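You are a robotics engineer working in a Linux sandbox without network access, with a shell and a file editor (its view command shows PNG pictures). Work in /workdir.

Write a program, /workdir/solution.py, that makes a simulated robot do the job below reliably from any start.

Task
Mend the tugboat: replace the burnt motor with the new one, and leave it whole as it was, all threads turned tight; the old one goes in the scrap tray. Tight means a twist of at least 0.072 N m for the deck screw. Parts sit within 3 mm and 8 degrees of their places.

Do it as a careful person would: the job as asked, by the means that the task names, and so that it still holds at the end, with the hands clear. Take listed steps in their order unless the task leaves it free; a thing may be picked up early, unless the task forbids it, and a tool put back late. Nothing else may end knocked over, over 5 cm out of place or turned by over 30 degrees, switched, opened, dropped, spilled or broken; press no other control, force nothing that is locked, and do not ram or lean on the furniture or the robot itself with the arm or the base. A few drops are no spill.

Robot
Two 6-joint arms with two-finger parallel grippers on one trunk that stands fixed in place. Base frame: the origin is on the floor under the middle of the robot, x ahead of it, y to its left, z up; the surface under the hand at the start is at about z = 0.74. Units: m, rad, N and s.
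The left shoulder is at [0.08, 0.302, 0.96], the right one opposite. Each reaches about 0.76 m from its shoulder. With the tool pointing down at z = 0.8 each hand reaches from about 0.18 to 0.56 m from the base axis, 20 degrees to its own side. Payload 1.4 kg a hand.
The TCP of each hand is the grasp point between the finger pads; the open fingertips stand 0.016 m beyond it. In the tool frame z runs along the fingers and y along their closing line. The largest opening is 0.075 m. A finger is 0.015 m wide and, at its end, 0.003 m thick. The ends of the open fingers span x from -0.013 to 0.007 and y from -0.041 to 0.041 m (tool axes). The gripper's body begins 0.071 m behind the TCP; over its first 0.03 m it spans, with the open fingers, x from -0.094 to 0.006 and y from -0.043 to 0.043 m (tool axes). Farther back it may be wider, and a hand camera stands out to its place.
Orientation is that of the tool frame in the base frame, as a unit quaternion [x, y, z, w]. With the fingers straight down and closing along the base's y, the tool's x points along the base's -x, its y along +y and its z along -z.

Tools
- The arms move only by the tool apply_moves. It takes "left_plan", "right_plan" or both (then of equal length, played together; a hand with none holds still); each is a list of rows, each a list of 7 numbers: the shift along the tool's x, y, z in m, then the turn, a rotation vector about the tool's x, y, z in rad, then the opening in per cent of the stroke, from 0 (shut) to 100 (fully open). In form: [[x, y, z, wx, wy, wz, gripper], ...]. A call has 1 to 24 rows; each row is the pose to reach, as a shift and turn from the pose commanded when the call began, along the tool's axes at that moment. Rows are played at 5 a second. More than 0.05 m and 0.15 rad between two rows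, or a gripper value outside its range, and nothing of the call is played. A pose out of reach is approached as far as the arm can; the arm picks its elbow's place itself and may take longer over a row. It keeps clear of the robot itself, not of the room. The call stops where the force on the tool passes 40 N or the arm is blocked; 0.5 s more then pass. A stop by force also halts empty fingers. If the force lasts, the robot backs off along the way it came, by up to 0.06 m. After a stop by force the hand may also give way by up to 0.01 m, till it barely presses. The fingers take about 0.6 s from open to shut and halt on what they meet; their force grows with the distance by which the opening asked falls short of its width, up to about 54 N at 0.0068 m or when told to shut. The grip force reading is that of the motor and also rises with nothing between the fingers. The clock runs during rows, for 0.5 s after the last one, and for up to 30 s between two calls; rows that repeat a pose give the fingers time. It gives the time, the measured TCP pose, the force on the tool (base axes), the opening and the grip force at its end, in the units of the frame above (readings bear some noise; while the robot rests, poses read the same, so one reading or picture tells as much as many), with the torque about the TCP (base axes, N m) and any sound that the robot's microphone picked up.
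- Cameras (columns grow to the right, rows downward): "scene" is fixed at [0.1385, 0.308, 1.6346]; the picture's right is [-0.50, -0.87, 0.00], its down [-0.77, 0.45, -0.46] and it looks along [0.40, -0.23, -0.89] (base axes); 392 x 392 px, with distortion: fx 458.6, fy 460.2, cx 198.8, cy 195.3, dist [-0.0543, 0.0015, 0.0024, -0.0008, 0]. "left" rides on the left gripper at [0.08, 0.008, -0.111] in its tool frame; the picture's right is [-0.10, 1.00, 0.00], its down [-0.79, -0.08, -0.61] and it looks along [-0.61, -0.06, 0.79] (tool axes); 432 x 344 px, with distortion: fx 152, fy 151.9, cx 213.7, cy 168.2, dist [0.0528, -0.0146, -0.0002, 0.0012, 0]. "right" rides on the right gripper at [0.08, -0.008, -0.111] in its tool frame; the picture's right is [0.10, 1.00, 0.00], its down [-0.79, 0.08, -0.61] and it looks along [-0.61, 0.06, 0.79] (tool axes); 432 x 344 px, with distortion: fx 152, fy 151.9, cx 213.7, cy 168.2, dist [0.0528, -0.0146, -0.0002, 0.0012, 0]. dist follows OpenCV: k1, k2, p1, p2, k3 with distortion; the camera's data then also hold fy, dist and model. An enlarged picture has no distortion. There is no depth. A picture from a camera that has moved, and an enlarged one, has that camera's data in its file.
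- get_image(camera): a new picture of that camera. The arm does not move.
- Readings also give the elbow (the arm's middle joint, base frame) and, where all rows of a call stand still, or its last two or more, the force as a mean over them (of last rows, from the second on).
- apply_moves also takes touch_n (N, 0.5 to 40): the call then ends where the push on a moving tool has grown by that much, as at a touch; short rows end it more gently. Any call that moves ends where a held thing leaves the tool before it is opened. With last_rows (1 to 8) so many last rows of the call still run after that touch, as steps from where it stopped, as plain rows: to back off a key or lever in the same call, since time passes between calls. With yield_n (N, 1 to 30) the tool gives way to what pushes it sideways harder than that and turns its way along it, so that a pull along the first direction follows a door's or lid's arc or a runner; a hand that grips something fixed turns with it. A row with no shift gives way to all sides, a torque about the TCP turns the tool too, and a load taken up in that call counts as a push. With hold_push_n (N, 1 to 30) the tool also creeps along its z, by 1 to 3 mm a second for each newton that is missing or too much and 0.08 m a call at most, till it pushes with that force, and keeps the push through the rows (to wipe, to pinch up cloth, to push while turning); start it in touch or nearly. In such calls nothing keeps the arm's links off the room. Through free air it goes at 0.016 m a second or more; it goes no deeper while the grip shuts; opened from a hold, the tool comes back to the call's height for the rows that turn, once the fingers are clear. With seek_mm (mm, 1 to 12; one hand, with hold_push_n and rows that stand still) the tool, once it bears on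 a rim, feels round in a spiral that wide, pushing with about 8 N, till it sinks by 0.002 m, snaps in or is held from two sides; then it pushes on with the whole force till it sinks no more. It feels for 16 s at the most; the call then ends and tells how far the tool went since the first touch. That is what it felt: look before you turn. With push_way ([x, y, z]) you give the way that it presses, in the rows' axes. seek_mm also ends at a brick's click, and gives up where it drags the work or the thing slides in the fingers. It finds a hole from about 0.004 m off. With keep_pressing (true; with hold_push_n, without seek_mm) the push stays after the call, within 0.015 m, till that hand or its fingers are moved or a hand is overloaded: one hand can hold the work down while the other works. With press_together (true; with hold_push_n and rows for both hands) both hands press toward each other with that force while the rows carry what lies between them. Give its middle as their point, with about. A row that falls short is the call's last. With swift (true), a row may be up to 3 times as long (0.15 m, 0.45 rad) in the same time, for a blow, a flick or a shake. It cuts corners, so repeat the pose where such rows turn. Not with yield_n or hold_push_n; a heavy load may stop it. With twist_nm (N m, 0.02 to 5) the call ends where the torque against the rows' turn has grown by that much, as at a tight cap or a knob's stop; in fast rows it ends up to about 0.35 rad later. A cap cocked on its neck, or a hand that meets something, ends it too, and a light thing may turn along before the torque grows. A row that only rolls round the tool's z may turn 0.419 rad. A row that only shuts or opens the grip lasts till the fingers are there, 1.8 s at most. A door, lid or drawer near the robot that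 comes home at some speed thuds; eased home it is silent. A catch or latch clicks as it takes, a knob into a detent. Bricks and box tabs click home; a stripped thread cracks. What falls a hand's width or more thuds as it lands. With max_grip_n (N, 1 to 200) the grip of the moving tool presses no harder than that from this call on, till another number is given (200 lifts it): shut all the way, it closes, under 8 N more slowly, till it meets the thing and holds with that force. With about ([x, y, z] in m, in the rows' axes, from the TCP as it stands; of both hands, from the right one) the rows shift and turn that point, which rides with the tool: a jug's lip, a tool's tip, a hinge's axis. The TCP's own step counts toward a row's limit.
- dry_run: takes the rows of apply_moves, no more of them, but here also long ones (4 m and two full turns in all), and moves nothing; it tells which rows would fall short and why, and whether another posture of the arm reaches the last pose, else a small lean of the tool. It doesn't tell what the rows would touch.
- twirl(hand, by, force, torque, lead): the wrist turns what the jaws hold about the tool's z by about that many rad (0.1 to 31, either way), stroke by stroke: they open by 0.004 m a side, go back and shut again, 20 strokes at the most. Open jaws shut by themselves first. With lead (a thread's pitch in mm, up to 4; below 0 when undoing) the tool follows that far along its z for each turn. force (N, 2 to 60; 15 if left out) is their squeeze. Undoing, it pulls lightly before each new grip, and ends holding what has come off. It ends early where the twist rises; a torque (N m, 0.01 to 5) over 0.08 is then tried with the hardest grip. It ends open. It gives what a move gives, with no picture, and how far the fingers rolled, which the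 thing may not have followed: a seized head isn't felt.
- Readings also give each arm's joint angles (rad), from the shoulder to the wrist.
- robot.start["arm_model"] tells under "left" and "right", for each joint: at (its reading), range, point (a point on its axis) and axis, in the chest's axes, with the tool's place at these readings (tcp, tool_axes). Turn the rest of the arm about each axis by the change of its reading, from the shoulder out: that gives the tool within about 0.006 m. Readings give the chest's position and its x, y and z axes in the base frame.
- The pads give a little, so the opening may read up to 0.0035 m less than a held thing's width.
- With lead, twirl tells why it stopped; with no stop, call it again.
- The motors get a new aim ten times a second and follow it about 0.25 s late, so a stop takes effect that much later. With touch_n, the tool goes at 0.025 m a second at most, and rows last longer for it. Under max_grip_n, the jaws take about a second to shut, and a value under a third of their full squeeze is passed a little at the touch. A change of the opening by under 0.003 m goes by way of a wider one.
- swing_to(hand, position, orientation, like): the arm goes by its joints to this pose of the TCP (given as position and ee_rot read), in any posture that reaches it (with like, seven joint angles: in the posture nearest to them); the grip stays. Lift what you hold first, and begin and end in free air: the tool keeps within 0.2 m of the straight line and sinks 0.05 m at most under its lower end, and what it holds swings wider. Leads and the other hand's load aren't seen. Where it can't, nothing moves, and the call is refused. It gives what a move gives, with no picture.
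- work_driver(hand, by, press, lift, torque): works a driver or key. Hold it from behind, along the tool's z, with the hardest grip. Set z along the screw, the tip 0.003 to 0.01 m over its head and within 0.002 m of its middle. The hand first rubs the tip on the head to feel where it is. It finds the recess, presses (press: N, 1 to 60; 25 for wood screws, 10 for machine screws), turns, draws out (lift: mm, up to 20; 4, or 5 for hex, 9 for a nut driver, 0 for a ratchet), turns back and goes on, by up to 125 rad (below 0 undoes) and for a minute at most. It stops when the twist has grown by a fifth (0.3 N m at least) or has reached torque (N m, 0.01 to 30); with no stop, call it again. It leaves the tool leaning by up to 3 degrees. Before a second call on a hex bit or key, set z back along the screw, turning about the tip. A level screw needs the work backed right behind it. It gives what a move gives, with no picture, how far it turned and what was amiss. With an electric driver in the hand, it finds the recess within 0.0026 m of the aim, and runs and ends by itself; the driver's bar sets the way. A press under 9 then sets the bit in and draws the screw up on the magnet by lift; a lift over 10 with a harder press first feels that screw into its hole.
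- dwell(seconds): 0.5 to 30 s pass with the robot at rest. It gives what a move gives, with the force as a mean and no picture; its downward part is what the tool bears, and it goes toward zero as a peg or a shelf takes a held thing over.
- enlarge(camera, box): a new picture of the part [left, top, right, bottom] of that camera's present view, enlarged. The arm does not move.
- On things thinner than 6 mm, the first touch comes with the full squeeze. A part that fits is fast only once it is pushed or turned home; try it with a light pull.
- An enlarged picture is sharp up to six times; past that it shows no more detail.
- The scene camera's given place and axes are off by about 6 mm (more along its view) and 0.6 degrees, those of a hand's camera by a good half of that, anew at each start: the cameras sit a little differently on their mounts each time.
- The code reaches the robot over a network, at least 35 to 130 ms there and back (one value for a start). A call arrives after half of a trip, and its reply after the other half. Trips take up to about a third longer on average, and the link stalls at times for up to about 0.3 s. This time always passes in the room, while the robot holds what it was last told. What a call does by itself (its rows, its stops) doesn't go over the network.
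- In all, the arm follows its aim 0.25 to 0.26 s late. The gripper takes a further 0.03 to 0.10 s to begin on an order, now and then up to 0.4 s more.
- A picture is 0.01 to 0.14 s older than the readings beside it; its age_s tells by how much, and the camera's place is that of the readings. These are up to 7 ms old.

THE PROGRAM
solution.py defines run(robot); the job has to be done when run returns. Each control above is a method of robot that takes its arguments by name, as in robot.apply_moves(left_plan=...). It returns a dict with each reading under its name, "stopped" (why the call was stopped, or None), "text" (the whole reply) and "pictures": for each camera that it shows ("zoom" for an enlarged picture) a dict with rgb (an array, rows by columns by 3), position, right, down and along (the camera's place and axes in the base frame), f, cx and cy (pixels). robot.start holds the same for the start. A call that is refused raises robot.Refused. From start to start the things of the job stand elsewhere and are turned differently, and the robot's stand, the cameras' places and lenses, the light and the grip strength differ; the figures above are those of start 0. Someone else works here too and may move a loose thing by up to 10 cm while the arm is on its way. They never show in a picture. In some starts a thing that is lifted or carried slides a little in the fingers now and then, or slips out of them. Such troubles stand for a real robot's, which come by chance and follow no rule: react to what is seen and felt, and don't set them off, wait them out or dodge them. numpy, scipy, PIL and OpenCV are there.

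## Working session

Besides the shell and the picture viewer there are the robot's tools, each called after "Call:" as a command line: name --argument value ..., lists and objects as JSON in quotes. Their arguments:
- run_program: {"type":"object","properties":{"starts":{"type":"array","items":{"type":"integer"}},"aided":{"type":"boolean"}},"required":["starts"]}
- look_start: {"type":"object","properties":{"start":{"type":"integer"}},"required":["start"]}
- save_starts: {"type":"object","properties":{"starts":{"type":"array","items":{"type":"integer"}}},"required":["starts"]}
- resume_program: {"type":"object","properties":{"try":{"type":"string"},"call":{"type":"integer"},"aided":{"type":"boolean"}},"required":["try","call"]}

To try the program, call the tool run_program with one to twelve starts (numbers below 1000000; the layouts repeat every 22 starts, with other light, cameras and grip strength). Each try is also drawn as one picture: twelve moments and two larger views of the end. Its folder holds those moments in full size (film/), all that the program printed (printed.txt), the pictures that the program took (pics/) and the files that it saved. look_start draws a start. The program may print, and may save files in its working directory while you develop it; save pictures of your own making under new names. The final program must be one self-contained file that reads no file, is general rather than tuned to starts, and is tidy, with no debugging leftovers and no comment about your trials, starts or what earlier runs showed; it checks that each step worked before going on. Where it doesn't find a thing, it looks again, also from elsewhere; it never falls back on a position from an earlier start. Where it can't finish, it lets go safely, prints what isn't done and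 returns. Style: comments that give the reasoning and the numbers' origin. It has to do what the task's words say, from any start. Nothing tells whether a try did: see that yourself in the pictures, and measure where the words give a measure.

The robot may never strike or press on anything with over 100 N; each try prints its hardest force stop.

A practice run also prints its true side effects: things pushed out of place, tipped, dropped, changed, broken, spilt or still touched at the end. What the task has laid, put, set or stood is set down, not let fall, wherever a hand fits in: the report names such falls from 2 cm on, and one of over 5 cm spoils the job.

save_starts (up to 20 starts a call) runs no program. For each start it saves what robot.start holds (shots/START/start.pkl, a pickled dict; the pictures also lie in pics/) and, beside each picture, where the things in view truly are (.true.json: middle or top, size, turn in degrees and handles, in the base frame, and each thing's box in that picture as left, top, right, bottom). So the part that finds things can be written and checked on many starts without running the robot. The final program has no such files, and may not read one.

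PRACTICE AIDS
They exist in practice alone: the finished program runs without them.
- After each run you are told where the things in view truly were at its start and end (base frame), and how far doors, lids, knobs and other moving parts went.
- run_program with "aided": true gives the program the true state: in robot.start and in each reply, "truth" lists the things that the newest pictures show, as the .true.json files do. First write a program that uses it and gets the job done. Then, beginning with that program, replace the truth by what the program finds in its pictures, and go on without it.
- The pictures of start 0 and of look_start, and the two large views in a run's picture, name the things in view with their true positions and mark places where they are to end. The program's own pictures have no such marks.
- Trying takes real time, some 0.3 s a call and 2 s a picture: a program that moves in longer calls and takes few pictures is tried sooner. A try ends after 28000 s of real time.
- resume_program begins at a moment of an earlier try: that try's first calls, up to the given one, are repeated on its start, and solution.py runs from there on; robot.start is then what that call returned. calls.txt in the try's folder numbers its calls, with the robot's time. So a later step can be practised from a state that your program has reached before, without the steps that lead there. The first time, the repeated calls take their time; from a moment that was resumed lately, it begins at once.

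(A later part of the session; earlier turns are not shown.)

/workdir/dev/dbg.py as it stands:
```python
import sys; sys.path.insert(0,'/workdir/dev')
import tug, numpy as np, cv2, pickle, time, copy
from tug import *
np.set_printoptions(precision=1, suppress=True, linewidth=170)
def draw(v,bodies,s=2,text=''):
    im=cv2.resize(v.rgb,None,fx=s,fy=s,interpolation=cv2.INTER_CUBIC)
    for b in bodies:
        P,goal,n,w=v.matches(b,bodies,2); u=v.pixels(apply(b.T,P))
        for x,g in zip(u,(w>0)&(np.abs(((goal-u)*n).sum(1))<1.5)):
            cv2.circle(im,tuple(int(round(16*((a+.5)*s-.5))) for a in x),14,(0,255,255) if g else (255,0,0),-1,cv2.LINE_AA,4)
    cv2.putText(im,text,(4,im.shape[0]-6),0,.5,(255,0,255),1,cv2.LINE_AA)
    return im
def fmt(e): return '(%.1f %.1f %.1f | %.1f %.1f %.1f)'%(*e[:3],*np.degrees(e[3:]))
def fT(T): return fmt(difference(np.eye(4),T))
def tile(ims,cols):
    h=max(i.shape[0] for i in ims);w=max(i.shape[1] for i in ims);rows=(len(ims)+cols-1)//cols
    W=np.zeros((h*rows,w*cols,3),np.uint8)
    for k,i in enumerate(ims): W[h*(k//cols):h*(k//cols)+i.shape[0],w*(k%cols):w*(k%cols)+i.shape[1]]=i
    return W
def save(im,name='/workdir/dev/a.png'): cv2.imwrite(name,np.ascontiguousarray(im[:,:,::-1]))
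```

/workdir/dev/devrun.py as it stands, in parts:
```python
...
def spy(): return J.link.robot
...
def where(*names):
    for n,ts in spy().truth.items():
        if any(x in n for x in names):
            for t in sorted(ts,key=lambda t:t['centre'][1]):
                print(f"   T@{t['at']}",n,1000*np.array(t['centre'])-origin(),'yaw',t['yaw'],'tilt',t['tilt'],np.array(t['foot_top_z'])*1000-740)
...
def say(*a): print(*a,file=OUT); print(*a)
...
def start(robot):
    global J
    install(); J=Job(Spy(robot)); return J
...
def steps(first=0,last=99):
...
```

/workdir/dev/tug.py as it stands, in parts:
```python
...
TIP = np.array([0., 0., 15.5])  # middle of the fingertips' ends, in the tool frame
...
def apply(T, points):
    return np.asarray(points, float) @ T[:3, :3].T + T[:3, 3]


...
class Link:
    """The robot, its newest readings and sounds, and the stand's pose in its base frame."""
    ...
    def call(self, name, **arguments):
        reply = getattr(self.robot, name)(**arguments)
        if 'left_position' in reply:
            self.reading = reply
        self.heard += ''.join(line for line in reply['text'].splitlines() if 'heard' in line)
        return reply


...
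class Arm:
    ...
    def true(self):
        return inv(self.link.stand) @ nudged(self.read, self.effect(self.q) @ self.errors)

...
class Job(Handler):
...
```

Call:
run_program --starts '[58,59,60,61,62,63,64,65,69,72,76,78]'

```text
start 58: the program ran to its end; ended at 1228 s after 687 calls; force stops 0; side effects: none; picture: runs/063_start58/film.png
truly, at the start (base frame, m): tugboat hull middle [0.465, 0.126, 0.775], turned -90.0 degrees; new motor middle [0.593, 0.099, 0.748], turned 140.0 degrees; boat deck middle [0.465, 0.126, 0.805], turned -90.0 degrees; wheelhouse middle [0.465, 0.104, 0.808], turned -90.0 degrees; scrap tray top [0.539, -0.14, 0.744], turned -81.0 degrees; cross screwdriver middle [0.365, -0.185, 0.755], turned -53.0 degrees; scrap tray middle [0.539, -0.14, 0.752], turned -81.0 degrees; screw tray middle [0.575, 0.33, 0.746], turned -90.0 degrees
truly, at the end (base frame, m): tugboat hull middle [0.466, 0.125, 0.775], turned -89.0 degrees; new motor middle [0.466, 0.159, 0.772], turned 90.0 degrees; boat deck middle [0.466, 0.124, 0.805], turned -88.0 degrees; deck screw middle [0.474, 0.195, 0.789], turned -57.0 degrees; wheelhouse middle [0.466, 0.103, 0.808], turned -88.0 degrees; burnt motor middle [0.531, -0.134, 0.752], turned 139.0 degrees; scrap tray top [0.539, -0.14, 0.744], turned -81.0 degrees; cross screwdriver middle [0.365, -0.185, 0.755], turned -53.0 degrees; screw tray middle [0.575, 0.33, 0.746], turned -90.0 degrees; scrap tray middle [0.539, -0.14, 0.752], turned -81.0 degrees
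The new motor sits 0.9 mm and 1.1 degrees from its place.
The clip has snapped home.
The deck sits 0.7 mm and 0.8 degrees from its place.
The aft screw is tight at 0.23 N m.
The fore screw is tight at 0.18 N m.
The wheelhouse has snapped home.
The tugboat is mended.

start 59: the program ran to its end; ended at 1177 s after 671 calls; force stops 0; side effects: none; picture: runs/063_start59/film.png
truly, at the start (base frame, m): tugboat hull middle [0.465, 0.176, 0.775], turned -90.0 degrees; new motor middle [0.338, 0.023, 0.748], turned -75.0 degrees; boat deck middle [0.465, 0.176, 0.805], turned -90.0 degrees; wheelhouse middle [0.465, 0.154, 0.808], turned -90.0 degrees; scrap tray top [0.591, -0.005, 0.744], turned -107.0 degrees; cross screwdriver middle [0.435, -0.078, 0.755], turned -60.0 degrees; scrap tray middle [0.591, -0.005, 0.752], turned -107.0 degrees; screw tray middle [0.575, 0.38, 0.746], turned -90.0 degrees
truly, at the end (base frame, m): tugboat hull middle [0.466, 0.175, 0.775], turned -89.0 degrees; new motor middle [0.465, 0.209, 0.772], turned 91.0 degrees; boat deck middle [0.466, 0.174, 0.805], turned -88.0 degrees; deck screw middle [0.474, 0.245, 0.789], turned -52.0 degrees; wheelhouse middle [0.466, 0.153, 0.808], turned -88.0 degrees; burnt motor middle [0.582, 0.0, 0.752], turned -30.0 degrees; scrap tray top [0.591, -0.005, 0.744], turned -107.0 degrees; cross screwdriver middle [0.435, -0.078, 0.755], turned -60.0 degrees; screw tray middle [0.575, 0.38, 0.746], turned -90.0 degrees
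The new motor sits 1.4 mm and 2.3 degrees from its place.
The clip has snapped home.
The deck sits 0.3 mm and 0.7 degrees from its place.
The aft screw is tight at 0.19 N m.
The fore screw is tight at 0.16 N m.
The wheelhouse has snapped home.
The tugboat is mended.

start 60: the program ran to its end; ended at 1207 s after 656 calls; force stops 0; side effects: none; picture: runs/063_start60/film.png
truly, at the start (base frame, m): tugboat hull middle [0.465, 0.176, 0.775], turned -90.0 degrees; new motor middle [0.434, -0.011, 0.748], turned 18.0 degrees; boat deck middle [0.465, 0.176, 0.805], turned -90.0 degrees; wheelhouse middle [0.465, 0.154, 0.808], turned -90.0 degrees; scrap tray top [0.625, -0.084, 0.744], turned 24.0 degrees; cross screwdriver middle [0.31, -0.082, 0.755], turned -85.0 degrees; screw tray middle [0.575, 0.38, 0.746], turned -90.0 degrees; scrap tray middle [0.625, -0.084, 0.752], turned 24.0 degrees; tugboat leaflet middle [0.757, 0.243, 0.873], turned -87.0 degrees
truly, at the end (base frame, m): tugboat hull middle [0.465, 0.175, 0.775], turned -89.0 degrees; new motor middle [0.465, 0.208, 0.772], turned 91.0 degrees; boat deck middle [0.465, 0.174, 0.805], turned -88.0 degrees; deck screw middle [0.474, 0.245, 0.789], turned -55.0 degrees; wheelhouse middle [0.466, 0.153, 0.808], turned -88.0 degrees; burnt motor middle [0.628, -0.092, 0.752], turned -34.0 degrees; scrap tray top [0.625, -0.084, 0.744], turned 24.0 degrees; cross screwdriver middle [0.31, -0.082, 0.755], turned -85.0 degrees; screw tray middle [0.575, 0.38, 0.746], turned -90.0 degrees
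The new motor sits 0.5 mm and 0.9 degrees from its place.
The clip has snapped home.
The deck sits 0.5 mm and 0.6 degrees from its place.
The aft screw is tight at 0.19 N m.
The fore screw is tight at 0.14 N m.
The wheelhouse has snapped home.
The tugboat is mended.

start 61: the program ran to its end; ended at 1231 s after 687 calls; force stops 0; side effects: none; picture: runs/063_start61/film.png
truly, at the start (base frame, m): tugboat hull middle [0.515, 0.126, 0.775], turned -90.0 degrees; new motor middle [0.642, 0.23, 0.748], turned -7.0 degrees; boat deck middle [0.515, 0.126, 0.805], turned -90.0 degrees; wheelhouse middle [0.515, 0.104, 0.808], turned -90.0 degrees; scrap tray top [0.578, -0.164, 0.744], turned -60.0 degrees; cross screwdriver middle [0.443, -0.229, 0.755], turned -103.0 degrees; scrap tray middle [0.578, -0.164, 0.752], turned -60.0 degrees; screw tray middle [0.625, 0.33, 0.746], turned -90.0 degrees
truly, at the end (base frame, m): tugboat hull middle [0.516, 0.125, 0.775], turned -90.0 degrees; new motor middle [0.516, 0.159, 0.772], turned 90.0 degrees; boat deck middle [0.516, 0.126, 0.805], turned -88.0 degrees; deck screw middle [0.525, 0.196, 0.789], turned -53.0 degrees; wheelhouse middle [0.517, 0.103, 0.808], turned -88.0 degrees; burnt motor middle [0.576, -0.163, 0.752], turned 139.0 degrees; scrap tray top [0.578, -0.164, 0.744], turned -60.0 degrees; cross screwdriver middle [0.443, -0.229, 0.755], turned -103.0 degrees; scrap tray middle [0.578, -0.164, 0.752], turned -60.0 degrees; screw tray middle [0.625, 0.33, 0.746], turned -90.0 degrees
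The new motor sits 0.3 mm and 1.6 degrees from its place.
The clip has snapped home.
The deck sits 0.5 mm and 0.8 degrees from its place.
The aft screw is tight at 0.24 N m.
The fore screw is tight at 0.15 N m.
The wheelhouse has snapped home.
The tugboat is mended.

start 62: the program ran to its end; ended at 1260 s after 726 calls; force stops 0; side effects: none; picture: runs/063_start62/film.png
truly, at the start (base frame, m): tugboat hull middle [0.515, 0.176, 0.775], turned -90.0 degrees; new motor middle [0.661, 0.073, 0.748], turned 143.0 degrees; boat deck middle [0.515, 0.176, 0.805], turned -90.0 degrees; wheelhouse middle [0.515, 0.154, 0.808], turned -90.0 degrees; scrap tray top [0.607, -0.08, 0.744], turned -55.0 degrees; cross screwdriver middle [0.392, 0.003, 0.755], turned -72.0 degrees; screw tray middle [0.625, 0.38, 0.746], turned -90.0 degrees; scrap tray middle [0.607, -0.08, 0.752], turned -55.0 degrees
truly, at the end (base frame, m): tugboat hull middle [0.516, 0.175, 0.775], turned -90.0 degrees; boat deck middle [0.516, 0.175, 0.805], turned -88.0 degrees; deck screw middle [0.524, 0.245, 0.789], turned -54.0 degrees; wheelhouse middle [0.516, 0.153, 0.808], turned -88.0 degrees; burnt motor middle [0.599, -0.076, 0.752], turned 146.0 degrees; scrap tray top [0.607, -0.08, 0.744], turned -55.0 degrees; cross screwdriver middle [0.392, 0.003, 0.755], turned -72.0 degrees; screw tray middle [0.625, 0.38, 0.746], turned -90.0 degrees
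The new motor sits 0.9 mm and 1.1 degrees from its place.
The clip has snapped home.
The deck sits 0.2 mm and 0.5 degrees from its place.
The aft screw is tight at 0.14 N m.
The fore screw is tight at 0.15 N m.
The wheelhouse has snapped home.
The tugboat is mended.

start 63: the program ran to its end; ended at 1342 s after 725 calls; force stops 0; side effects: none; picture: runs/063_start63/film.png
truly, at the start (base frame, m): tugboat hull middle [0.465, 0.176, 0.775], turned -90.0 degrees; new motor middle [0.633, 0.1, 0.748], turned 91.0 degrees; boat deck middle [0.465, 0.176, 0.805], turned -90.0 degrees; wheelhouse middle [0.465, 0.154, 0.808], turned -90.0 degrees; scrap tray top [0.591, -0.119, 0.744], turned -88.0 degrees; cross screwdriver middle [0.421, -0.117, 0.755], turned -80.0 degrees; screw tray middle [0.575, 0.38, 0.746], turned -90.0 degrees; scrap tray middle [0.591, -0.119, 0.752], turned -88.0 degrees
truly, at the end (base frame, m): tugboat hull middle [0.466, 0.175, 0.775], turned -90.0 degrees; boat deck middle [0.466, 0.174, 0.805], turned -89.0 degrees; deck screw middle [0.474, 0.245, 0.789], turned -20.0 degrees; wheelhouse middle [0.467, 0.153, 0.808], turned -88.0 degrees; burnt motor middle [0.597, -0.122, 0.752], turned -37.0 degrees; scrap tray top [0.591, -0.119, 0.744], turned -88.0 degrees; cross screwdriver middle [0.421, -0.117, 0.755], turned -80.0 degrees; screw tray middle [0.575, 0.38, 0.746], turned -90.0 degrees; scrap tray middle [0.591, -0.119, 0.752], turned -88.0 degrees
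The new motor sits 0.5 mm and 0.5 degrees from its place.
The clip has snapped home.
The deck sits 0.3 mm and 0.5 degrees from its place.
The aft screw is tight at 0.20 N m.
The fore screw is tight at 0.15 N m.
The wheelhouse has snapped home.
The tugboat is mended.

start 64: the program ran to its end; ended at 1285 s after 674 calls; force stops 0; side effects: none; picture: runs/063_start64/film.png
truly, at the start (base frame, m): tugboat hull middle [0.465, 0.076, 0.775], turned -90.0 degrees; new motor middle [0.617, 0.036, 0.748], turned -162.0 degrees; boat deck middle [0.465, 0.076, 0.805], turned -90.0 degrees; wheelhouse middle [0.465, 0.054, 0.808], turned -90.0 degrees; scrap tray top [0.49, -0.195, 0.744], turned -124.0 degrees; cross screwdriver middle [0.322, -0.192, 0.755], turned -94.0 degrees; scrap tray middle [0.49, -0.195, 0.752], turned -124.0 degrees; screw tray middle [0.575, 0.28, 0.746], turned -90.0 degrees
truly, at the end (base frame, m): tugboat hull middle [0.466, 0.075, 0.775], turned -89.0 degrees; new motor middle [0.466, 0.108, 0.772], turned 90.0 degrees; boat deck middle [0.466, 0.074, 0.805], turned -88.0 degrees; wheelhouse middle [0.466, 0.053, 0.808], turned -88.0 degrees; burnt motor middle [0.482, -0.187, 0.752], turned -50.0 degrees; scrap tray top [0.49, -0.195, 0.744], turned -124.0 degrees; cross screwdriver middle [0.322, -0.192, 0.755], turned -94.0 degrees; scrap tray middle [0.49, -0.195, 0.752], turned -124.0 degrees; screw tray middle [0.575, 0.28, 0.746], turned -90.0 degrees
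The new motor sits 0.4 mm and 0.9 degrees from its place.
The clip has snapped home.
The deck sits 0.3 mm and 0.6 degrees from its place.
The aft screw is tight at 0.15 N m.
The fore screw is tight at 0.14 N m.
The wheelhouse has snapped home.
The tugboat is mended.

start 65: the program ran to its end; ended at 1256 s after 660 calls; force stops 0; side effects: none; picture: runs/063_start65/film.png
truly, at the start (base frame, m): tugboat hull middle [0.515, 0.176, 0.775], turned -90.0 degrees; new motor middle [0.43, 0.206, 0.748], turned 59.0 degrees; boat deck middle [0.515, 0.176, 0.805], turned -90.0 degrees; wheelhouse middle [0.515, 0.154, 0.808], turned -90.0 degrees; scrap tray top [0.596, -0.033, 0.744], turned -116.0 degrees; cross screwdriver middle [0.438, -0.137, 0.755], turned -62.0 degrees; scrap tray middle [0.596, -0.033, 0.752], turned -116.0 degrees; screw tray middle [0.625, 0.38, 0.746], turned -90.0 degrees
truly, at the end (base frame, m): tugboat hull middle [0.516, 0.175, 0.775], turned -89.0 degrees; new motor middle [0.516, 0.208, 0.772], turned 90.0 degrees; boat deck middle [0.516, 0.174, 0.805], turned -88.0 degrees; deck screw middle [0.524, 0.245, 0.789], turned -16.0 degrees; wheelhouse middle [0.516, 0.153, 0.808], turned -88.0 degrees; burnt motor middle [0.597, -0.032, 0.752], turned -32.0 degrees; scrap tray top [0.597, -0.033, 0.744], turned -116.0 degrees; cross screwdriver middle [0.438, -0.137, 0.755], turned -62.0 degrees; screw tray middle [0.625, 0.38, 0.746], turned -90.0 degrees
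The new motor sits 0.4 mm and 1.3 degrees from its place.
The clip has snapped home.
The deck sits 0.2 mm and 0.4 degrees from its place.
The aft screw is tight at 0.19 N m.
The fore screw is tight at 0.17 N m.
The wheelhouse has snapped home.
The tugboat is mended.

start 69: the program ran to its end; ended at 1355 s after 743 calls; force stops 0; side effects: none; picture: runs/063_start69/film.png
truly, at the start (base frame, m): tugboat hull middle [0.465, 0.026, 0.775], turned -90.0 degrees; new motor middle [0.589, -0.247, 0.748], turned 83.0 degrees; boat deck middle [0.465, 0.026, 0.805], turned -90.0 degrees; wheelhouse middle [0.465, 0.004, 0.808], turned -90.0 degrees; scrap tray top [0.457, -0.22, 0.744], turned 42.0 degrees; cross screwdriver middle [0.315, -0.195, 0.755], turned -107.0 degrees; scrap tray middle [0.457, -0.22, 0.752], turned 42.0 degrees; screw tray middle [0.575, 0.23, 0.746], turned -90.0 degrees
truly, at the end (base frame, m): tugboat hull middle [0.465, 0.025, 0.775], turned -91.0 degrees; new motor middle [0.466, 0.059, 0.772], turned 89.0 degrees; boat deck middle [0.465, 0.024, 0.805], turned -91.0 degrees; wheelhouse middle [0.465, 0.003, 0.808], turned -91.0 degrees; burnt motor middle [0.446, -0.208, 0.752], turned 127.0 degrees; scrap tray top [0.458, -0.221, 0.744], turned 42.0 degrees; cross screwdriver middle [0.315, -0.195, 0.755], turned -107.0 degrees; scrap tray middle [0.458, -0.221, 0.752], turned 42.0 degrees; screw tray middle [0.575, 0.23, 0.746], turned -90.0 degrees
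The new motor sits 0.5 mm and 0.4 degrees from its place.
The clip has snapped home.
The deck sits 0.3 mm and 0.4 degrees from its place.
The aft screw is tight at 0.20 N m.
The fore screw is tight at 0.15 N m.
The wheelhouse has snapped home.
The tugboat is mended.

start 72: the program ran to its end; ended at 1553 s after 720 calls; force stops 0; side effects: none; picture: runs/063_start72/film.png
truly, at the start (base frame, m): tugboat hull middle [0.565, 0.176, 0.775], turned -90.0 degrees; new motor middle [0.481, 0.088, 0.748], turned -73.0 degrees; boat deck middle [0.565, 0.176, 0.805], turned -90.0 degrees; wheelhouse middle [0.565, 0.154, 0.808], turned -90.0 degrees; scrap tray top [0.555, -0.072, 0.744], turned -87.0 degrees; cross screwdriver middle [0.423, -0.049, 0.755], turned -110.0 degrees; scrap tray middle [0.555, -0.072, 0.752], turned -87.0 degrees
truly, at the end (base frame, m): tugboat hull middle [0.566, 0.175, 0.775], turned -90.0 degrees; new motor middle [0.566, 0.209, 0.772], turned 90.0 degrees; boat deck middle [0.566, 0.175, 0.805], turned -89.0 degrees; wheelhouse middle [0.566, 0.153, 0.808], turned -89.0 degrees; burnt motor middle [0.552, -0.067, 0.752], turned -36.0 degrees; scrap tray top [0.556, -0.072, 0.744], turned -87.0 degrees; cross screwdriver middle [0.423, -0.049, 0.755], turned -110.0 degrees; scrap tray middle [0.556, -0.072, 0.752], turned -87.0 degrees
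The new motor sits 1.5 mm and 4.5 degrees from its place.
The clip has snapped home.
The deck sits 0.2 mm and 0.5 degrees from its place.
The aft screw is tight at 0.22 N m.
The fore screw is tight at 0.14 N m.
The wheelhouse has snapped home.
The tugboat is mended.

start 76: the program ran to its end; ended at 1408 s after 710 calls; force stops 0; side effects: none; picture: runs/063_start76/film.png
truly, at the start (base frame, m): tugboat hull middle [0.515, 0.076, 0.775], turned -90.0 degrees; new motor middle [0.666, 0.021, 0.748], turned -95.0 degrees; boat deck middle [0.515, 0.076, 0.805], turned -90.0 degrees; wheelhouse middle [0.515, 0.054, 0.808], turned -90.0 degrees; scrap tray top [0.615, -0.151, 0.744], turned 87.0 degrees; cross screwdriver middle [0.395, -0.084, 0.755], turned -74.0 degrees; scrap tray middle [0.615, -0.151, 0.752], turned 87.0 degrees; screw tray middle [0.625, 0.28, 0.746], turned -90.0 degrees
truly, at the end (base frame, m): tugboat hull middle [0.516, 0.075, 0.775], turned -89.0 degrees; new motor middle [0.516, 0.109, 0.772], turned 90.0 degrees; boat deck middle [0.516, 0.075, 0.805], turned -88.0 degrees; wheelhouse middle [0.516, 0.053, 0.808], turned -88.0 degrees; burnt motor middle [0.616, -0.151, 0.752], turned 14.0 degrees; scrap tray top [0.615, -0.151, 0.744], turned 87.0 degrees; cross screwdriver middle [0.395, -0.084, 0.755], turned -74.0 degrees; screw tray middle [0.625, 0.28, 0.746], turned -90.0 degrees
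The new motor sits 1.2 mm and 1.5 degrees from its place.
The clip has snapped home.
The deck sits 0.3 mm and 0.7 degrees from its place.
The aft screw is tight at 0.15 N m.
The fore screw is tight at 0.14 N m.
The wheelhouse has snapped home.
The tugboat is mended.

start 78: the program ran to its end; ended at 1287 s after 696 calls; force stops 0; side effects: none; picture: runs/063_start78/film.png
truly, at the start (base frame, m): tugboat hull middle [0.515, 0.176, 0.775], turned -90.0 degrees; new motor middle [0.625, 0.027, 0.748], turned -153.0 degrees; boat deck middle [0.515, 0.176, 0.805], turned -90.0 degrees; wheelhouse middle [0.515, 0.154, 0.808], turned -90.0 degrees; scrap tray top [0.666, -0.087, 0.744], turned -141.0 degrees; cross screwdriver middle [0.417, -0.063, 0.755], turned -117.0 degrees; screw tray middle [0.625, 0.38, 0.746], turned -90.0 degrees
truly, at the end (base frame, m): tugboat hull middle [0.516, 0.176, 0.775], turned -89.0 degrees; boat deck middle [0.516, 0.175, 0.805], turned -89.0 degrees; deck screw middle [0.524, 0.246, 0.789], turned -21.0 degrees; wheelhouse middle [0.516, 0.154, 0.808], turned -89.0 degrees; burnt motor middle [0.673, -0.084, 0.752], turned 22.0 degrees; scrap tray top [0.666, -0.087, 0.744], turned -141.0 degrees; cross screwdriver middle [0.417, -0.063, 0.755], turned -117.0 degrees; screw tray middle [0.625, 0.38, 0.746], turned -90.0 degrees
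The new motor sits 0.7 mm and 1.1 degrees from its place.
The clip has snapped home.
The deck sits 0.5 mm and 0.6 degrees from its place.
The aft screw is tight at 0.15 N m.
The fore screw is tight at 0.19 N m.
The wheelhouse has snapped home.
The tugboat is mended.
```

```bash
cd /workdir/runs; grep -il "crack" */log.txt | head; python3 - <<'E'
import cv2,glob,numpy as np
ims=[]
for d in sorted(glob.glob('/workdir/runs/063_start*')):
    fs=sorted(glob.glob(d+'/film/*')); 
    im=cv2.imread(d+'/film.png'); im=im[600:1000,120:520].copy(); cv2.putText(im,d[-2:],(5,25),0,.8,(0,0,255),2); ims.append(im)
print(fs, cv2.imread(fs[-1]).shape)
ims=[]
for d in sorted(glob.glob('/workdir/runs/063_start*')):
    f=sorted(glob.glob(d+'/film/*'))
    im=cv2.imread(f[11] if len(f)>11 else f[-1]); im=cv2.resize(im,(392,392)); cv2.putText(im,d[-2:],(5,25),0,.8,(0,0,255),2); ims.append(im)
cv2.imwrite('/tmp/ends.png',np.vstack([np.hstack(ims[k:k+4]) for k in (0,4,8)]))
E
```

```text
['/workdir/runs/063_start78/film/00_0s.png', '/workdir/runs/063_start78/film/01_51s.png', '/workdir/runs/063_start78/film/02_83s.png', '/workdir/runs/063_start78/film/03_140s.png', '/workdir/runs/063_start78/film/04_199s.png', '/workdir/runs/063_start78/film/05_311s.png', '/workdir/runs/063_start78/film/06_434s.png', '/workdir/runs/063_start78/film/07_630s.png', '/workdir/runs/063_start78/film/08_736s.png', '/workdir/runs/063_start78/film/09_912s.png', '/workdir/runs/063_start78/film/10_1070s.png', '/workdir/runs/063_start78/film/11_1287s.png'] (400, 640, 3)
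```

View /tmp/ends.png

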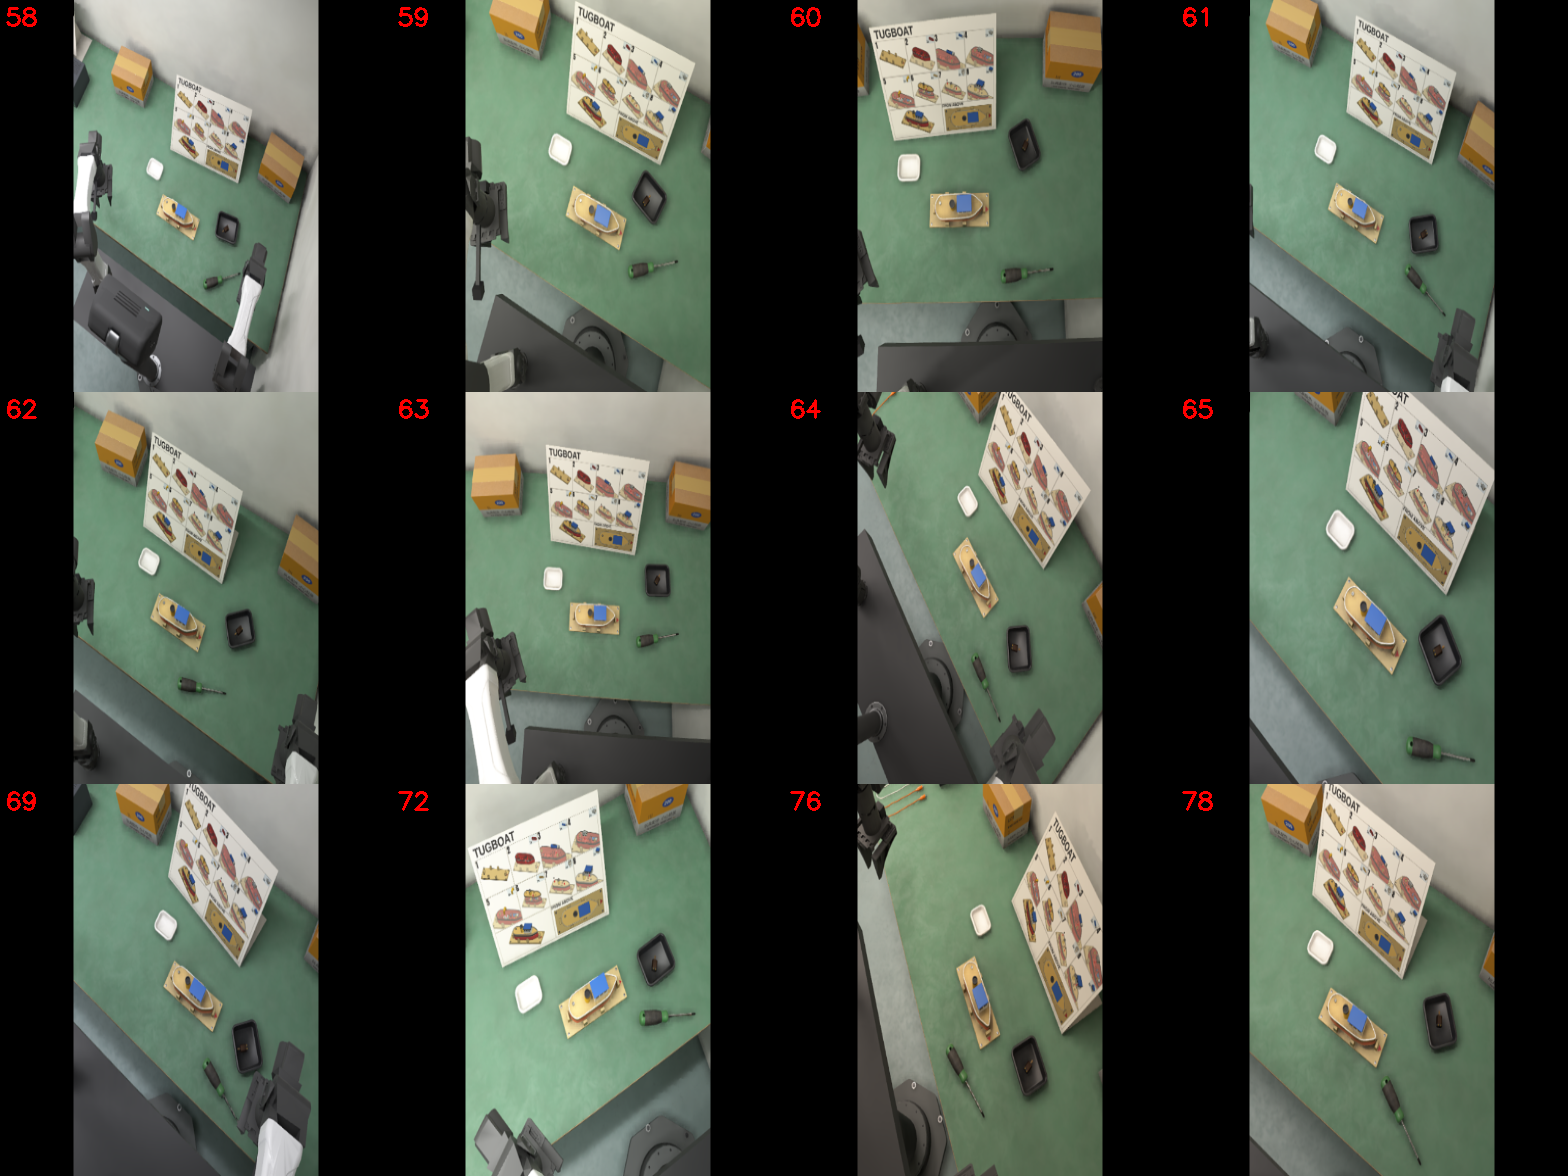

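```bash
cd /workdir/dev; cat > inject.py <<'E'
"""practice only: makes a held part drop once, to exercise the recovery"""
import devrun as D
from dbg import *
def install(J,plan):
    """plan: {(part,'boat'|'table'): height in mm above the grip at which it drops, or ('carry', n-th call)}"""
    z0={}; close=Job.close_on; call=Link.call
    def close_on(s,arm,name,grip,where):
        r=close(s,arm,name,grip,where); z0[arm]=[(name,'boat' if where[2,3]>20 else 'table'),arm.true[2,3],0]; return r
    def c(s,name,**k):
        r=call(s,name,**k)
        for arm in (J.left,J.right):
            key=arm.name+'_plan'
            if name=='apply_moves' and key in k and arm.load and arm in z0 and z0[arm][0] in plan and arm.true[2,3]>z0[arm][1]+20:
                z0[arm][2]+=1
                if z0[arm][2]>=plan[z0[arm][0]]:
                    del plan[z0[arm][0]]; D.say(f'  #{D.spy().n} DROP',z0[arm][0],'tip',apply(arm.true,TIP))
                    call(s,name,**{key:[[0,0,0,0,0,0,min(100,(arm.gap+14)/.75)]]*3})
                    r=call(s,name,**{key:[[0,0,0,0,0,0,0]]*4})
        return r
    Job.close_on=close_on; Link.call=c
E
cat > /workdir/solution.py <<'E'
import sys; sys.path.insert(0,'/workdir/dev')
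import devrun as D, inject
from dbg import *
def run(robot):
    J=D.start(robot)
    y=[t for t in robot.start['truth'] if t['name']=='new motor']
    parts=('wheelhouse','deck','clip','burnt motor','new motor')
    import os
    n=len([d for d in os.listdir('/tmp/inj')]); open(f'/tmp/inj/{n}_{os.getpid()}','w')
    plan=[{(p,'table'):1 for p in parts},{(p,'boat'):1 for p in parts}][n%2]
    D.say('plan',plan)
    inject.install(J,plan)
    D.steps(0)
E
rm -rf /tmp/inj; mkdir /tmp/inj
```

```text
(no output)
```

Call:
run_program --starts '[58,59,60,65]' --aided true

```text
start 58: the program ran to its end; ended at 935 s after 597 calls; force stops 0; side effects: none; picture: runs/064_start58/film.png
truly, at the start (base frame, m): tugboat hull middle [0.465, 0.126, 0.775], turned -90.0 degrees; new motor middle [0.593, 0.099, 0.748], turned 140.0 degrees; boat deck middle [0.465, 0.126, 0.805], turned -90.0 degrees; wheelhouse middle [0.465, 0.104, 0.808], turned -90.0 degrees; scrap tray top [0.539, -0.14, 0.744], turned -81.0 degrees; cross screwdriver middle [0.365, -0.185, 0.755], turned -53.0 degrees; scrap tray middle [0.539, -0.14, 0.752], turned -81.0 degrees; screw tray middle [0.575, 0.33, 0.746], turned -90.0 degrees
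truly, at the end (base frame, m): tugboat hull middle [0.465, 0.125, 0.775], turned -91.0 degrees; new motor middle [0.466, 0.159, 0.772], turned 89.0 degrees; boat deck middle [0.389, 0.323, 0.761], turned -90.0 degrees; blue cell middle [0.481, 0.107, 0.769], turned -91.0 degrees; motor clip middle [0.466, 0.155, 0.773], turned -91.0 degrees; wheelhouse middle [0.371, 0.163, 0.756], turned -90.0 degrees; burnt motor middle [0.534, -0.134, 0.752], turned 139.0 degrees; scrap tray top [0.539, -0.14, 0.744], turned -81.0 degrees; screw tray middle [0.575, 0.33, 0.746], turned -90.0 degrees; cross screwdriver middle [0.365, -0.185, 0.755], turned -53.0 degrees; scrap tray middle [0.539, -0.14, 0.752], turned -81.0 degrees; tugboat leaflet middle [0.802, 0.086, 0.873], turned -84.0 degrees
plan {('wheelhouse', 'table'): 1, ('deck', 'table'): 1, ('clip', 'table'): 1, ('burnt motor', 'table'): 1, ('new motor', 'table'): 1}
  #328 DROP ('burnt motor', 'table') tip [-172.5   51.1   37.2]
  #330 step 6 Failed('the burnt motor has slipped out of the fingers')
  #377 DROP ('new motor', 'table') tip [133.4 -28.9  36.3]
  #379 step 7 Failed('the new motor has slipped out of the fingers')
  #431 DROP ('clip', 'table') tip [-95.1 -61.1  43.4]
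  #433 step 8 Failed('the clip has slipped out of the fingers')
  #484 DROP ('deck', 'table') tip [-77.2 218.6  55.2]
  #486 step 9 Failed('the deck has slipped out of the fingers')
  #523 step 9 Failed('the deck does not come off')
  #554 step 9 Failed('the deck does not come off')
  #597 step 9 Failed('the deck does not come off')
FAIL Failed('gave up at put the deck on')
SNAP fail at call 597 pics 137 clock 935.3

start 59: the program ran to its end; ended at 200 s after 242 calls; force stops 0; side effects: none; picture: runs/064_start59/film.png
truly, at the start (base frame, m): tugboat hull middle [0.465, 0.176, 0.775], turned -90.0 degrees; new motor middle [0.338, 0.023, 0.748], turned -75.0 degrees; boat deck middle [0.465, 0.176, 0.805], turned -90.0 degrees; wheelhouse middle [0.465, 0.154, 0.808], turned -90.0 degrees; scrap tray top [0.591, -0.005, 0.744], turned -107.0 degrees; cross screwdriver middle [0.435, -0.078, 0.755], turned -60.0 degrees; scrap tray middle [0.591, -0.005, 0.752], turned -107.0 degrees; screw tray middle [0.575, 0.38, 0.746], turned -90.0 degrees
truly, at the end (base frame, m): tugboat hull middle [0.465, 0.176, 0.775], turned -89.0 degrees; new motor middle [0.338, 0.023, 0.748], turned -75.0 degrees; boat deck middle [0.465, 0.176, 0.805], turned -89.0 degrees; deck screw middle [0.474, 0.246, 0.789], turned -89.0 degrees; wheelhouse middle [0.539, 0.151, 0.756], turned -94.0 degrees; scrap tray top [0.591, -0.005, 0.744], turned -107.0 degrees; cross screwdriver middle [0.435, -0.078, 0.755], turned -60.0 degrees; screw tray middle [0.575, 0.38, 0.746], turned -90.0 degrees
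plan {('wheelhouse', 'boat'): 1, ('deck', 'boat'): 1, ('clip', 'boat'): 1, ('burnt motor', 'boat'): 1, ('new motor', 'boat'): 1}
  #50 DROP ('wheelhouse', 'boat') tip [  2.3 -33.9 108.3]
  #52 step 1 Failed('the wheelhouse has slipped out of the fingers')
FAIL Failed('gave up at take the wheelhouse off')
SNAP fail at call 242 pics 165 clock 197.3

start 60: the program ran to its end; ended at 196 s after 234 calls; force stops 0; side effects: none; picture: runs/064_start60/film.png
truly, at the start (base frame, m): tugboat hull middle [0.465, 0.176, 0.775], turned -90.0 degrees; new motor middle [0.434, -0.011, 0.748], turned 18.0 degrees; boat deck middle [0.465, 0.176, 0.805], turned -90.0 degrees; wheelhouse middle [0.465, 0.154, 0.808], turned -90.0 degrees; scrap tray top [0.625, -0.084, 0.744], turned 24.0 degrees; cross screwdriver middle [0.31, -0.082, 0.755], turned -85.0 degrees; screw tray middle [0.575, 0.38, 0.746], turned -90.0 degrees; scrap tray middle [0.625, -0.084, 0.752], turned 24.0 degrees; tugboat leaflet middle [0.757, 0.243, 0.873], turned -87.0 degrees
truly, at the end (base frame, m): tugboat hull middle [0.465, 0.176, 0.775], turned -90.0 degrees; new motor middle [0.434, -0.011, 0.748], turned 18.0 degrees; boat deck middle [0.465, 0.176, 0.805], turned -90.0 degrees; wheelhouse middle [0.479, 0.152, 0.814], turned -95.0 degrees; scrap tray top [0.625, -0.084, 0.744], turned 24.0 degrees; cross screwdriver middle [0.31, -0.082, 0.755], turned -85.0 degrees; screw tray middle [0.575, 0.38, 0.746], turned -90.0 degrees
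plan {('wheelhouse', 'boat'): 1, ('deck', 'boat'): 1, ('clip', 'boat'): 1, ('burnt motor', 'boat'): 1, ('new motor', 'boat'): 1}
  #42 DROP ('wheelhouse', 'boat') tip [  2.4 -33.5 106.5]
  #44 step 1 Failed('the wheelhouse has slipped out of the fingers')
FAIL Failed('gave up at take the wheelhouse off')
SNAP fail at call 234 pics 160 clock 194.2

start 65: the program ran to its end; ended at 932 s after 579 calls; force stops 0; side effects: none; picture: runs/064_start65/film.png
truly, at the start (base frame, m): tugboat hull middle [0.515, 0.176, 0.775], turned -90.0 degrees; new motor middle [0.43, 0.206, 0.748], turned 59.0 degrees; boat deck middle [0.515, 0.176, 0.805], turned -90.0 degrees; wheelhouse middle [0.515, 0.154, 0.808], turned -90.0 degrees; scrap tray top [0.596, -0.033, 0.744], turned -116.0 degrees; cross screwdriver middle [0.438, -0.137, 0.755], turned -62.0 degrees; scrap tray middle [0.596, -0.033, 0.752], turned -116.0 degrees; screw tray middle [0.625, 0.38, 0.746], turned -90.0 degrees
truly, at the end (base frame, m): tugboat hull middle [0.515, 0.175, 0.775], turned -90.0 degrees; new motor middle [0.515, 0.209, 0.772], turned 90.0 degrees; boat deck middle [0.612, 0.225, 0.761], turned -91.0 degrees; blue cell middle [0.531, 0.157, 0.769], turned -90.0 degrees; motor clip middle [0.515, 0.205, 0.773], turned -90.0 degrees; deck screw middle [0.621, 0.295, 0.746], turned 51.0 degrees; deck screw middle [0.605, 0.19, 0.745], turned 60.0 degrees; wheelhouse middle [0.42, 0.293, 0.756], turned -90.0 degrees; burnt motor middle [0.589, -0.029, 0.752], turned 146.0 degrees; scrap tray top [0.597, -0.033, 0.744], turned -116.0 degrees; screw tray middle [0.625, 0.38, 0.746], turned -90.0 degrees; scrap tray middle [0.597, -0.033, 0.752], turned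 -116.0 degrees; tugboat leaflet middle [0.809, 0.216, 0.873], turned -91.0 degrees; cross screwdriver middle [0.438, -0.137, 0.755], turned -62.0 degrees
plan {('wheelhouse', 'table'): 1, ('deck', 'table'): 1, ('clip', 'table'): 1, ('burnt motor', 'table'): 1, ('new motor', 'table'): 1}
  #334 DROP ('burnt motor', 'table') tip [-156.8   35.8   37.1]
  #336 step 6 Failed('the burnt motor has slipped out of the fingers')
  #382 DROP ('new motor', 'table') tip [-83.8  30.5  34.4]
  #384 step 7 Failed('the new motor has slipped out of the fingers')
  #439 DROP ('clip', 'table') tip [-92.3 -45.3  42.7]
  #441 step 8 Failed('the clip has slipped out of the fingers')
  #490 DROP ('deck', 'table') tip [97.8 72.2 54.8]
  #492 step 9 Failed('the deck has slipped out of the fingers')
  #525 step 9 Failed('the deck does not come off')
  #552 step 9 Failed('the deck does not come off')
  #579 step 9 Failed('the deck does not come off')
FAIL Failed('gave up at put the deck on')
SNAP fail at call 579 pics 138 clock 932.0
```

```bash
cd /workdir/dev; cp final_v2.py /workdir/solution.py; cd ../runs; awk '/DROP \(.deck/{f=1} f' 064_start58/log.txt | grep -v 'move\|jaws\|press\|File\|^    [a-z~ ]' | cut -c1-170 | head -44; echo ======59; awk '/DROP/{f=1} f' 064_start59/log.txt | grep -v 'move\|jaws\|press\|File\|^    [a-z~^]' | cut -c1-170 | head -70
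```

```text
  #484 DROP ('deck', 'table') tip [-77.2 218.6  55.2]
Traceback (most recent call last):
tug.Failed: the deck has slipped out of the fingers
  #486 step 9 Failed('the deck has slipped out of the fingers')
SNAP err486 at call 486 pics 117 clock 784.4
While trying to put the deck on: the deck has slipped out of the fingers
#486 recover
#488 .release_boat
#488 .travel left (-3.9 20.5 131.8 | 1.2 160.1 -0.1) 54
#492 take_off deck
#492 .travel left (-6.3 20.7 128.5 | 0.7 160.1 1.2) 36
Traceback (most recent call last):
tug.Failed: the deck does not come off
  #523 step 9 Failed('the deck does not come off')
SNAP err523 at call 523 pics 124 clock 835.2
While trying to put the deck on: the deck does not come off
#523 recover
#523 .release_boat
#523 take_off deck
#523 .travel left (-11.2 19.7 128.4 | 0.4 160.0 1.3) 36
Traceback (most recent call last):
tug.Failed: the deck does not come off
  #554 step 9 Failed('the deck does not come off')
SNAP err554 at call 554 pics 129 clock 878.3
While trying to put the deck on: the deck does not come off
#554 recover
#554 .release_boat
#554 take_off deck
#554 .travel left (-11.3 19.7 128.4 | 0.3 160.0 1.3) 36
Traceback (most recent call last):
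tug.Failed: the deck does not come off
  #597 step 9 Failed('the deck does not come off')
SNAP err597 at call 597 pics 137 clock 935.3
While trying to put the deck on: the deck does not come off
Traceback (most recent call last):
tug.Failed: gave up at put the deck on
FAIL Failed('gave up at put the deck on')
SNAP fail at call 597 pics 137 clock 935.3
======59
  #50 DROP ('wheelhouse', 'boat') tip [  2.3 -33.9 108.3]
Traceback (most recent call last):
tug.Failed: the wheelhouse has slipped out of the fingers
  #52 step 1 Failed('the wheelhouse has slipped out of the fingers')
SNAP err52 at call 52 pics 21 clock 63.4
While trying to take the wheelhouse off: the wheelhouse has slipped out of the fingers
#52 recover
#53 .release_boat
#54 ..rest right
#56 .travel left (1.4 -26.3 132.5 | 117.1 -115.8 20.7) 54
      v14 108/124 159/159 cam (0.3 0.8 -0.9 | 0.1 0.1 0.1) body (0.1 -0.3 -0.0 | -0.0 0.0 0.7)
      v15 8/76 cam (-0.0 0.0 0.0 | 0.0 0.0 0.0) body (1.8 -23.4 50.9 | 2.6 3.2 1.0)
      v16 9/94 cam (-0.0 0.0 -0.0 | 0.0 0.0 0.0) body (1.4 -22.5 55.1 | 0.6 2.6 0.7)
      v17 11/109 cam (-0.0 -0.0 -0.0 | -0.0 0.0 0.0) body (1.1 -21.6 59.2 | -2.3 1.9 0.2)
#60 .find wheelhouse
      v18 50/108 cam (-0.0 -0.0 0.0 | -0.0 0.0 0.0) body (63.4 -33.4 -0.1 | 0.6 -0.6 86.9)
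      v19 2/60 cam (0.0 0.0 -0.0 | 0.0 -0.0 0.0) body (-32.1 -79.9 -0.0 | 0.0 -0.0 31.6)
      v20 21/60 cam (0.0 0.0 -0.0 | 0.0 -0.0 -0.0) body (-77.1 -198.3 0.2 | -0.0 -0.0 120.2)
      v21 3/77 cam (0.0 -0.0 0.0 | -0.0 -0.0 -0.0) body (36.6 -83.1 0.0 | -0.0 -0.0 -39.5)
      v22 17/90 cam (0.0 -0.0 0.0 | -0.0 -0.0 0.0) body (-232.3 -144.0 -0.1 | -0.0 0.0 113.6)
      v23 42/90 cam (0.0 0.0 -0.0 | 0.0 -0.0 0.0) body (353.6 -372.8 0.1 | -0.0 -0.0 -94.9)
      v24 26/78 cam (-0.0 0.0 -0.0 | 0.0 0.0 0.0) body (-22.2 -90.7 0.0 | -0.0 0.0 0.0)
      v25 34/110 cam (-0.0 0.0 -0.0 | 0.0 0.0 0.0) body (-59.9 -197.0 -0.0 | 0.0 0.0 30.4)
      v26 43/131 cam (-0.0 0.0 -0.0 | 0.0 0.0 -0.0) body (-237.7 -392.7 0.0 | 0.0 0.0 0.0)
      v27 26/126 cam (-0.0 -0.0 0.0 | -0.0 0.0 -0.0) body (-237.8 -429.8 -0.1 | 0.0 0.1 -0.1)
#72 ..travel left (-209.2 74.3 197.4 | 16.7 154.2 -3.7)
      v28 126/142 112/147 cam (0.5 -0.0 0.3 | -0.4 0.1 -0.0) body (0.9 -0.4 0.0 | -0.0 0.0 0.6)
      v29 21/96 cam (-0.0 -0.0 -0.0 | 0.0 0.0 -0.0) body (-14.8 -78.9 0.6 | -0.0 0.0 0.3)
      v30 34/84 cam (0.0 0.0 0.0 | 0.0 -0.0 0.0) body (245.6 40.0 2.1 | -0.1 0.0 1.4)
      v31 18/135 cam (0.0 0.0 -0.0 | 0.0 -0.0 0.0) body (-56.7 -192.9 1.4 | -0.0 0.0 21.3)
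      v32 33/101 cam (-0.0 -0.0 -0.0 | 0.0 0.0 -0.0) body (-15.3 73.2 1.0 | -0.1 0.1 -0.2)
      v33 23/59 cam (0.0 -0.0 0.0 | -0.0 -0.0 0.0) body (-251.6 -301.4 -1.2 | -0.0 0.0 0.2)
#81 ..travel left (9.9 65.2 197.4 | 9.6 154.7 -2.1)
      v34 96/114 182/196 cam (-0.5 -1.2 -0.0 | -0.2 0.0 -0.2) body (0.3 -0.5 0.0 | -0.0 0.0 0.8)
      v35 21/108 cam (0.0 0.0 -0.0 | -0.0 -0.0 0.0) body (79.8 -25.5 -0.2 | 0.0 -0.1 164.4)
      v36 23/93 cam (0.0 -0.0 0.0 | -0.0 0.0 -0.0) body (-21.3 -85.2 -0.1 | -0.0 -0.1 0.1)
      v37 9/108 cam (0.0 0.0 0.0 | 0.0 -0.0 -0.0) body (4.1 108.3 0.1 | -0.0 0.0 87.4)
      v38 23/134 cam (0.0 0.0 0.0 | 0.0 -0.0 -0.0) body (98.9 218.2 -0.2 | -0.0 -0.0 -0.2)
      v39 25/134 cam (-0.0 0.0 -0.0 | 0.0 0.0 0.0) body (109.3 181.8 0.1 | -0.0 -0.0 -90.0)
#90 ..travel right (-185.4 -263.0 193.4 | -58.0 145.1 12.9)
#90 ...rest left
      v40 127/138 0/0 cam (3.5 -2.1 0.5 | -0.2 -0.7 -0.1) body (0.3 -0.5 0.0 | -0.0 0.0 0.8)
      v41 27/83 cam (-0.0 0.0 -0.0 | -0.0 0.0 0.0) body (-17.4 69.8 -0.1 | 0.1 0.0 0.2)
      v42 22/115 cam (0.0 0.0 0.0 | 0.0 -0.0 0.0) body (-76.8 -208.0 -1.1 | -0.0 0.0 -55.4)
      v43 22/133 cam (-0.0 -0.0 -0.0 | -0.0 0.0 -0.0) body (276.5 -82.2 5.5 | -0.1 0.1 -161.0)
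      v44 0/135 cam (0.0 0.0 0.0 | 0.0 0.0 0.0) body (-273.9 88.5 1.8 | 0.0 0.0 64.0)
      v45 31/108 cam (0.0 -0.0 0.0 | 0.0 -0.0 -0.0) body (234.0 -165.5 -0.8 | -0.1 0.1 -18.5)
#101 ..travel right (20.8 -241.1 193.4 | -38.2 150.8 8.5)
      v46 139/145 179/191 cam (-2.1 3.0 2.5 | 0.0 0.0 -0.2) body (0.4 -0.8 0.0 | 0.0 0.0 0.9)
      v47 28/98 cam (0.0 -0.0 0.0 | -0.0 -0.0 -0.0) body (63.9 -24.3 -0.6 | -0.0 -0.0 -93.6)
      v48 25/134 cam (0.0 0.0 -0.0 | 0.0 0.0 0.0) body (338.4 -379.6 0.2 | 0.0 0.0 -175.0)
      v49 4/62 cam (0.0 0.0 0.0 | 0.0 -0.0 -0.0) body (-56.1 -201.5 -0.1 | 0.0 -0.0 68.6)
      v50 38/128 cam (0.0 0.0 0.0 | 0.0 -0.0 -0.0) body (-15.7 -91.9 0.1 | -0.1 0.1 -90.0)
      v51 9/118 cam (-0.0 -0.0 0.0 | -0.0 0.0 0.0) body (27.9 -80.6 0.3 | 0.0 -0.0 137.6)
#110 ..rest right
      v52 35/118 cam (0.0 -0.0 0.0 | -0.0 -0.0 -0.0) body (70.0 -25.4 -0.0 | -0.0 -0.0 -3.6)
      v53 43/90 cam (0.0 0.0 0.0 | 0.0 -0.0 0.0) body (353.6 -372.7 0.1 | -0.0 0.0 -95.0)
      v54 30/110 cam (0.0 -0.0 0.0 | -0.0 -0.0 0.0) body (-61.3 -194.7 -0.0 | 0.0 -0.0 29.5)
      v55 25/90 cam (0.0 0.0 -0.0 | 0.0 -0.0 0.0) body (-22.2 -90.9 0.0 | -0.0 0.0 -0.1)
      v56 28/85 cam (-0.0 -0.0 -0.0 | -0.0 0.0 -0.0) body (-22.2 79.7 -0.0 | 0.1 0.0 0.2)
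While trying to take the wheelhouse off: the wheelhouse is not to be seen standing on the table
#118 recover
#118 .release_boat
#118 .travel left (0.8 -27.5 132.6 | 117.4 -115.6 20.7) 54
      v57 104/125 155/155 cam (0.7 1.3 -0.4 | 0.3 -0.1 0.1) body (0.2 -0.3 0.0 | -0.0 0.0 0.7)
      v58 11/103 cam (-0.0 0.0 0.0 | 0.0 0.0 0.0) body (1.3 -22.8 51.0 | 1.1 2.4 0.2)
      v59 10/107 cam (-0.0 -0.0 -0.0 | -0.0 0.0 0.0) body (1.1 -22.2 55.1 | 0.1 1.6 0.3)
```

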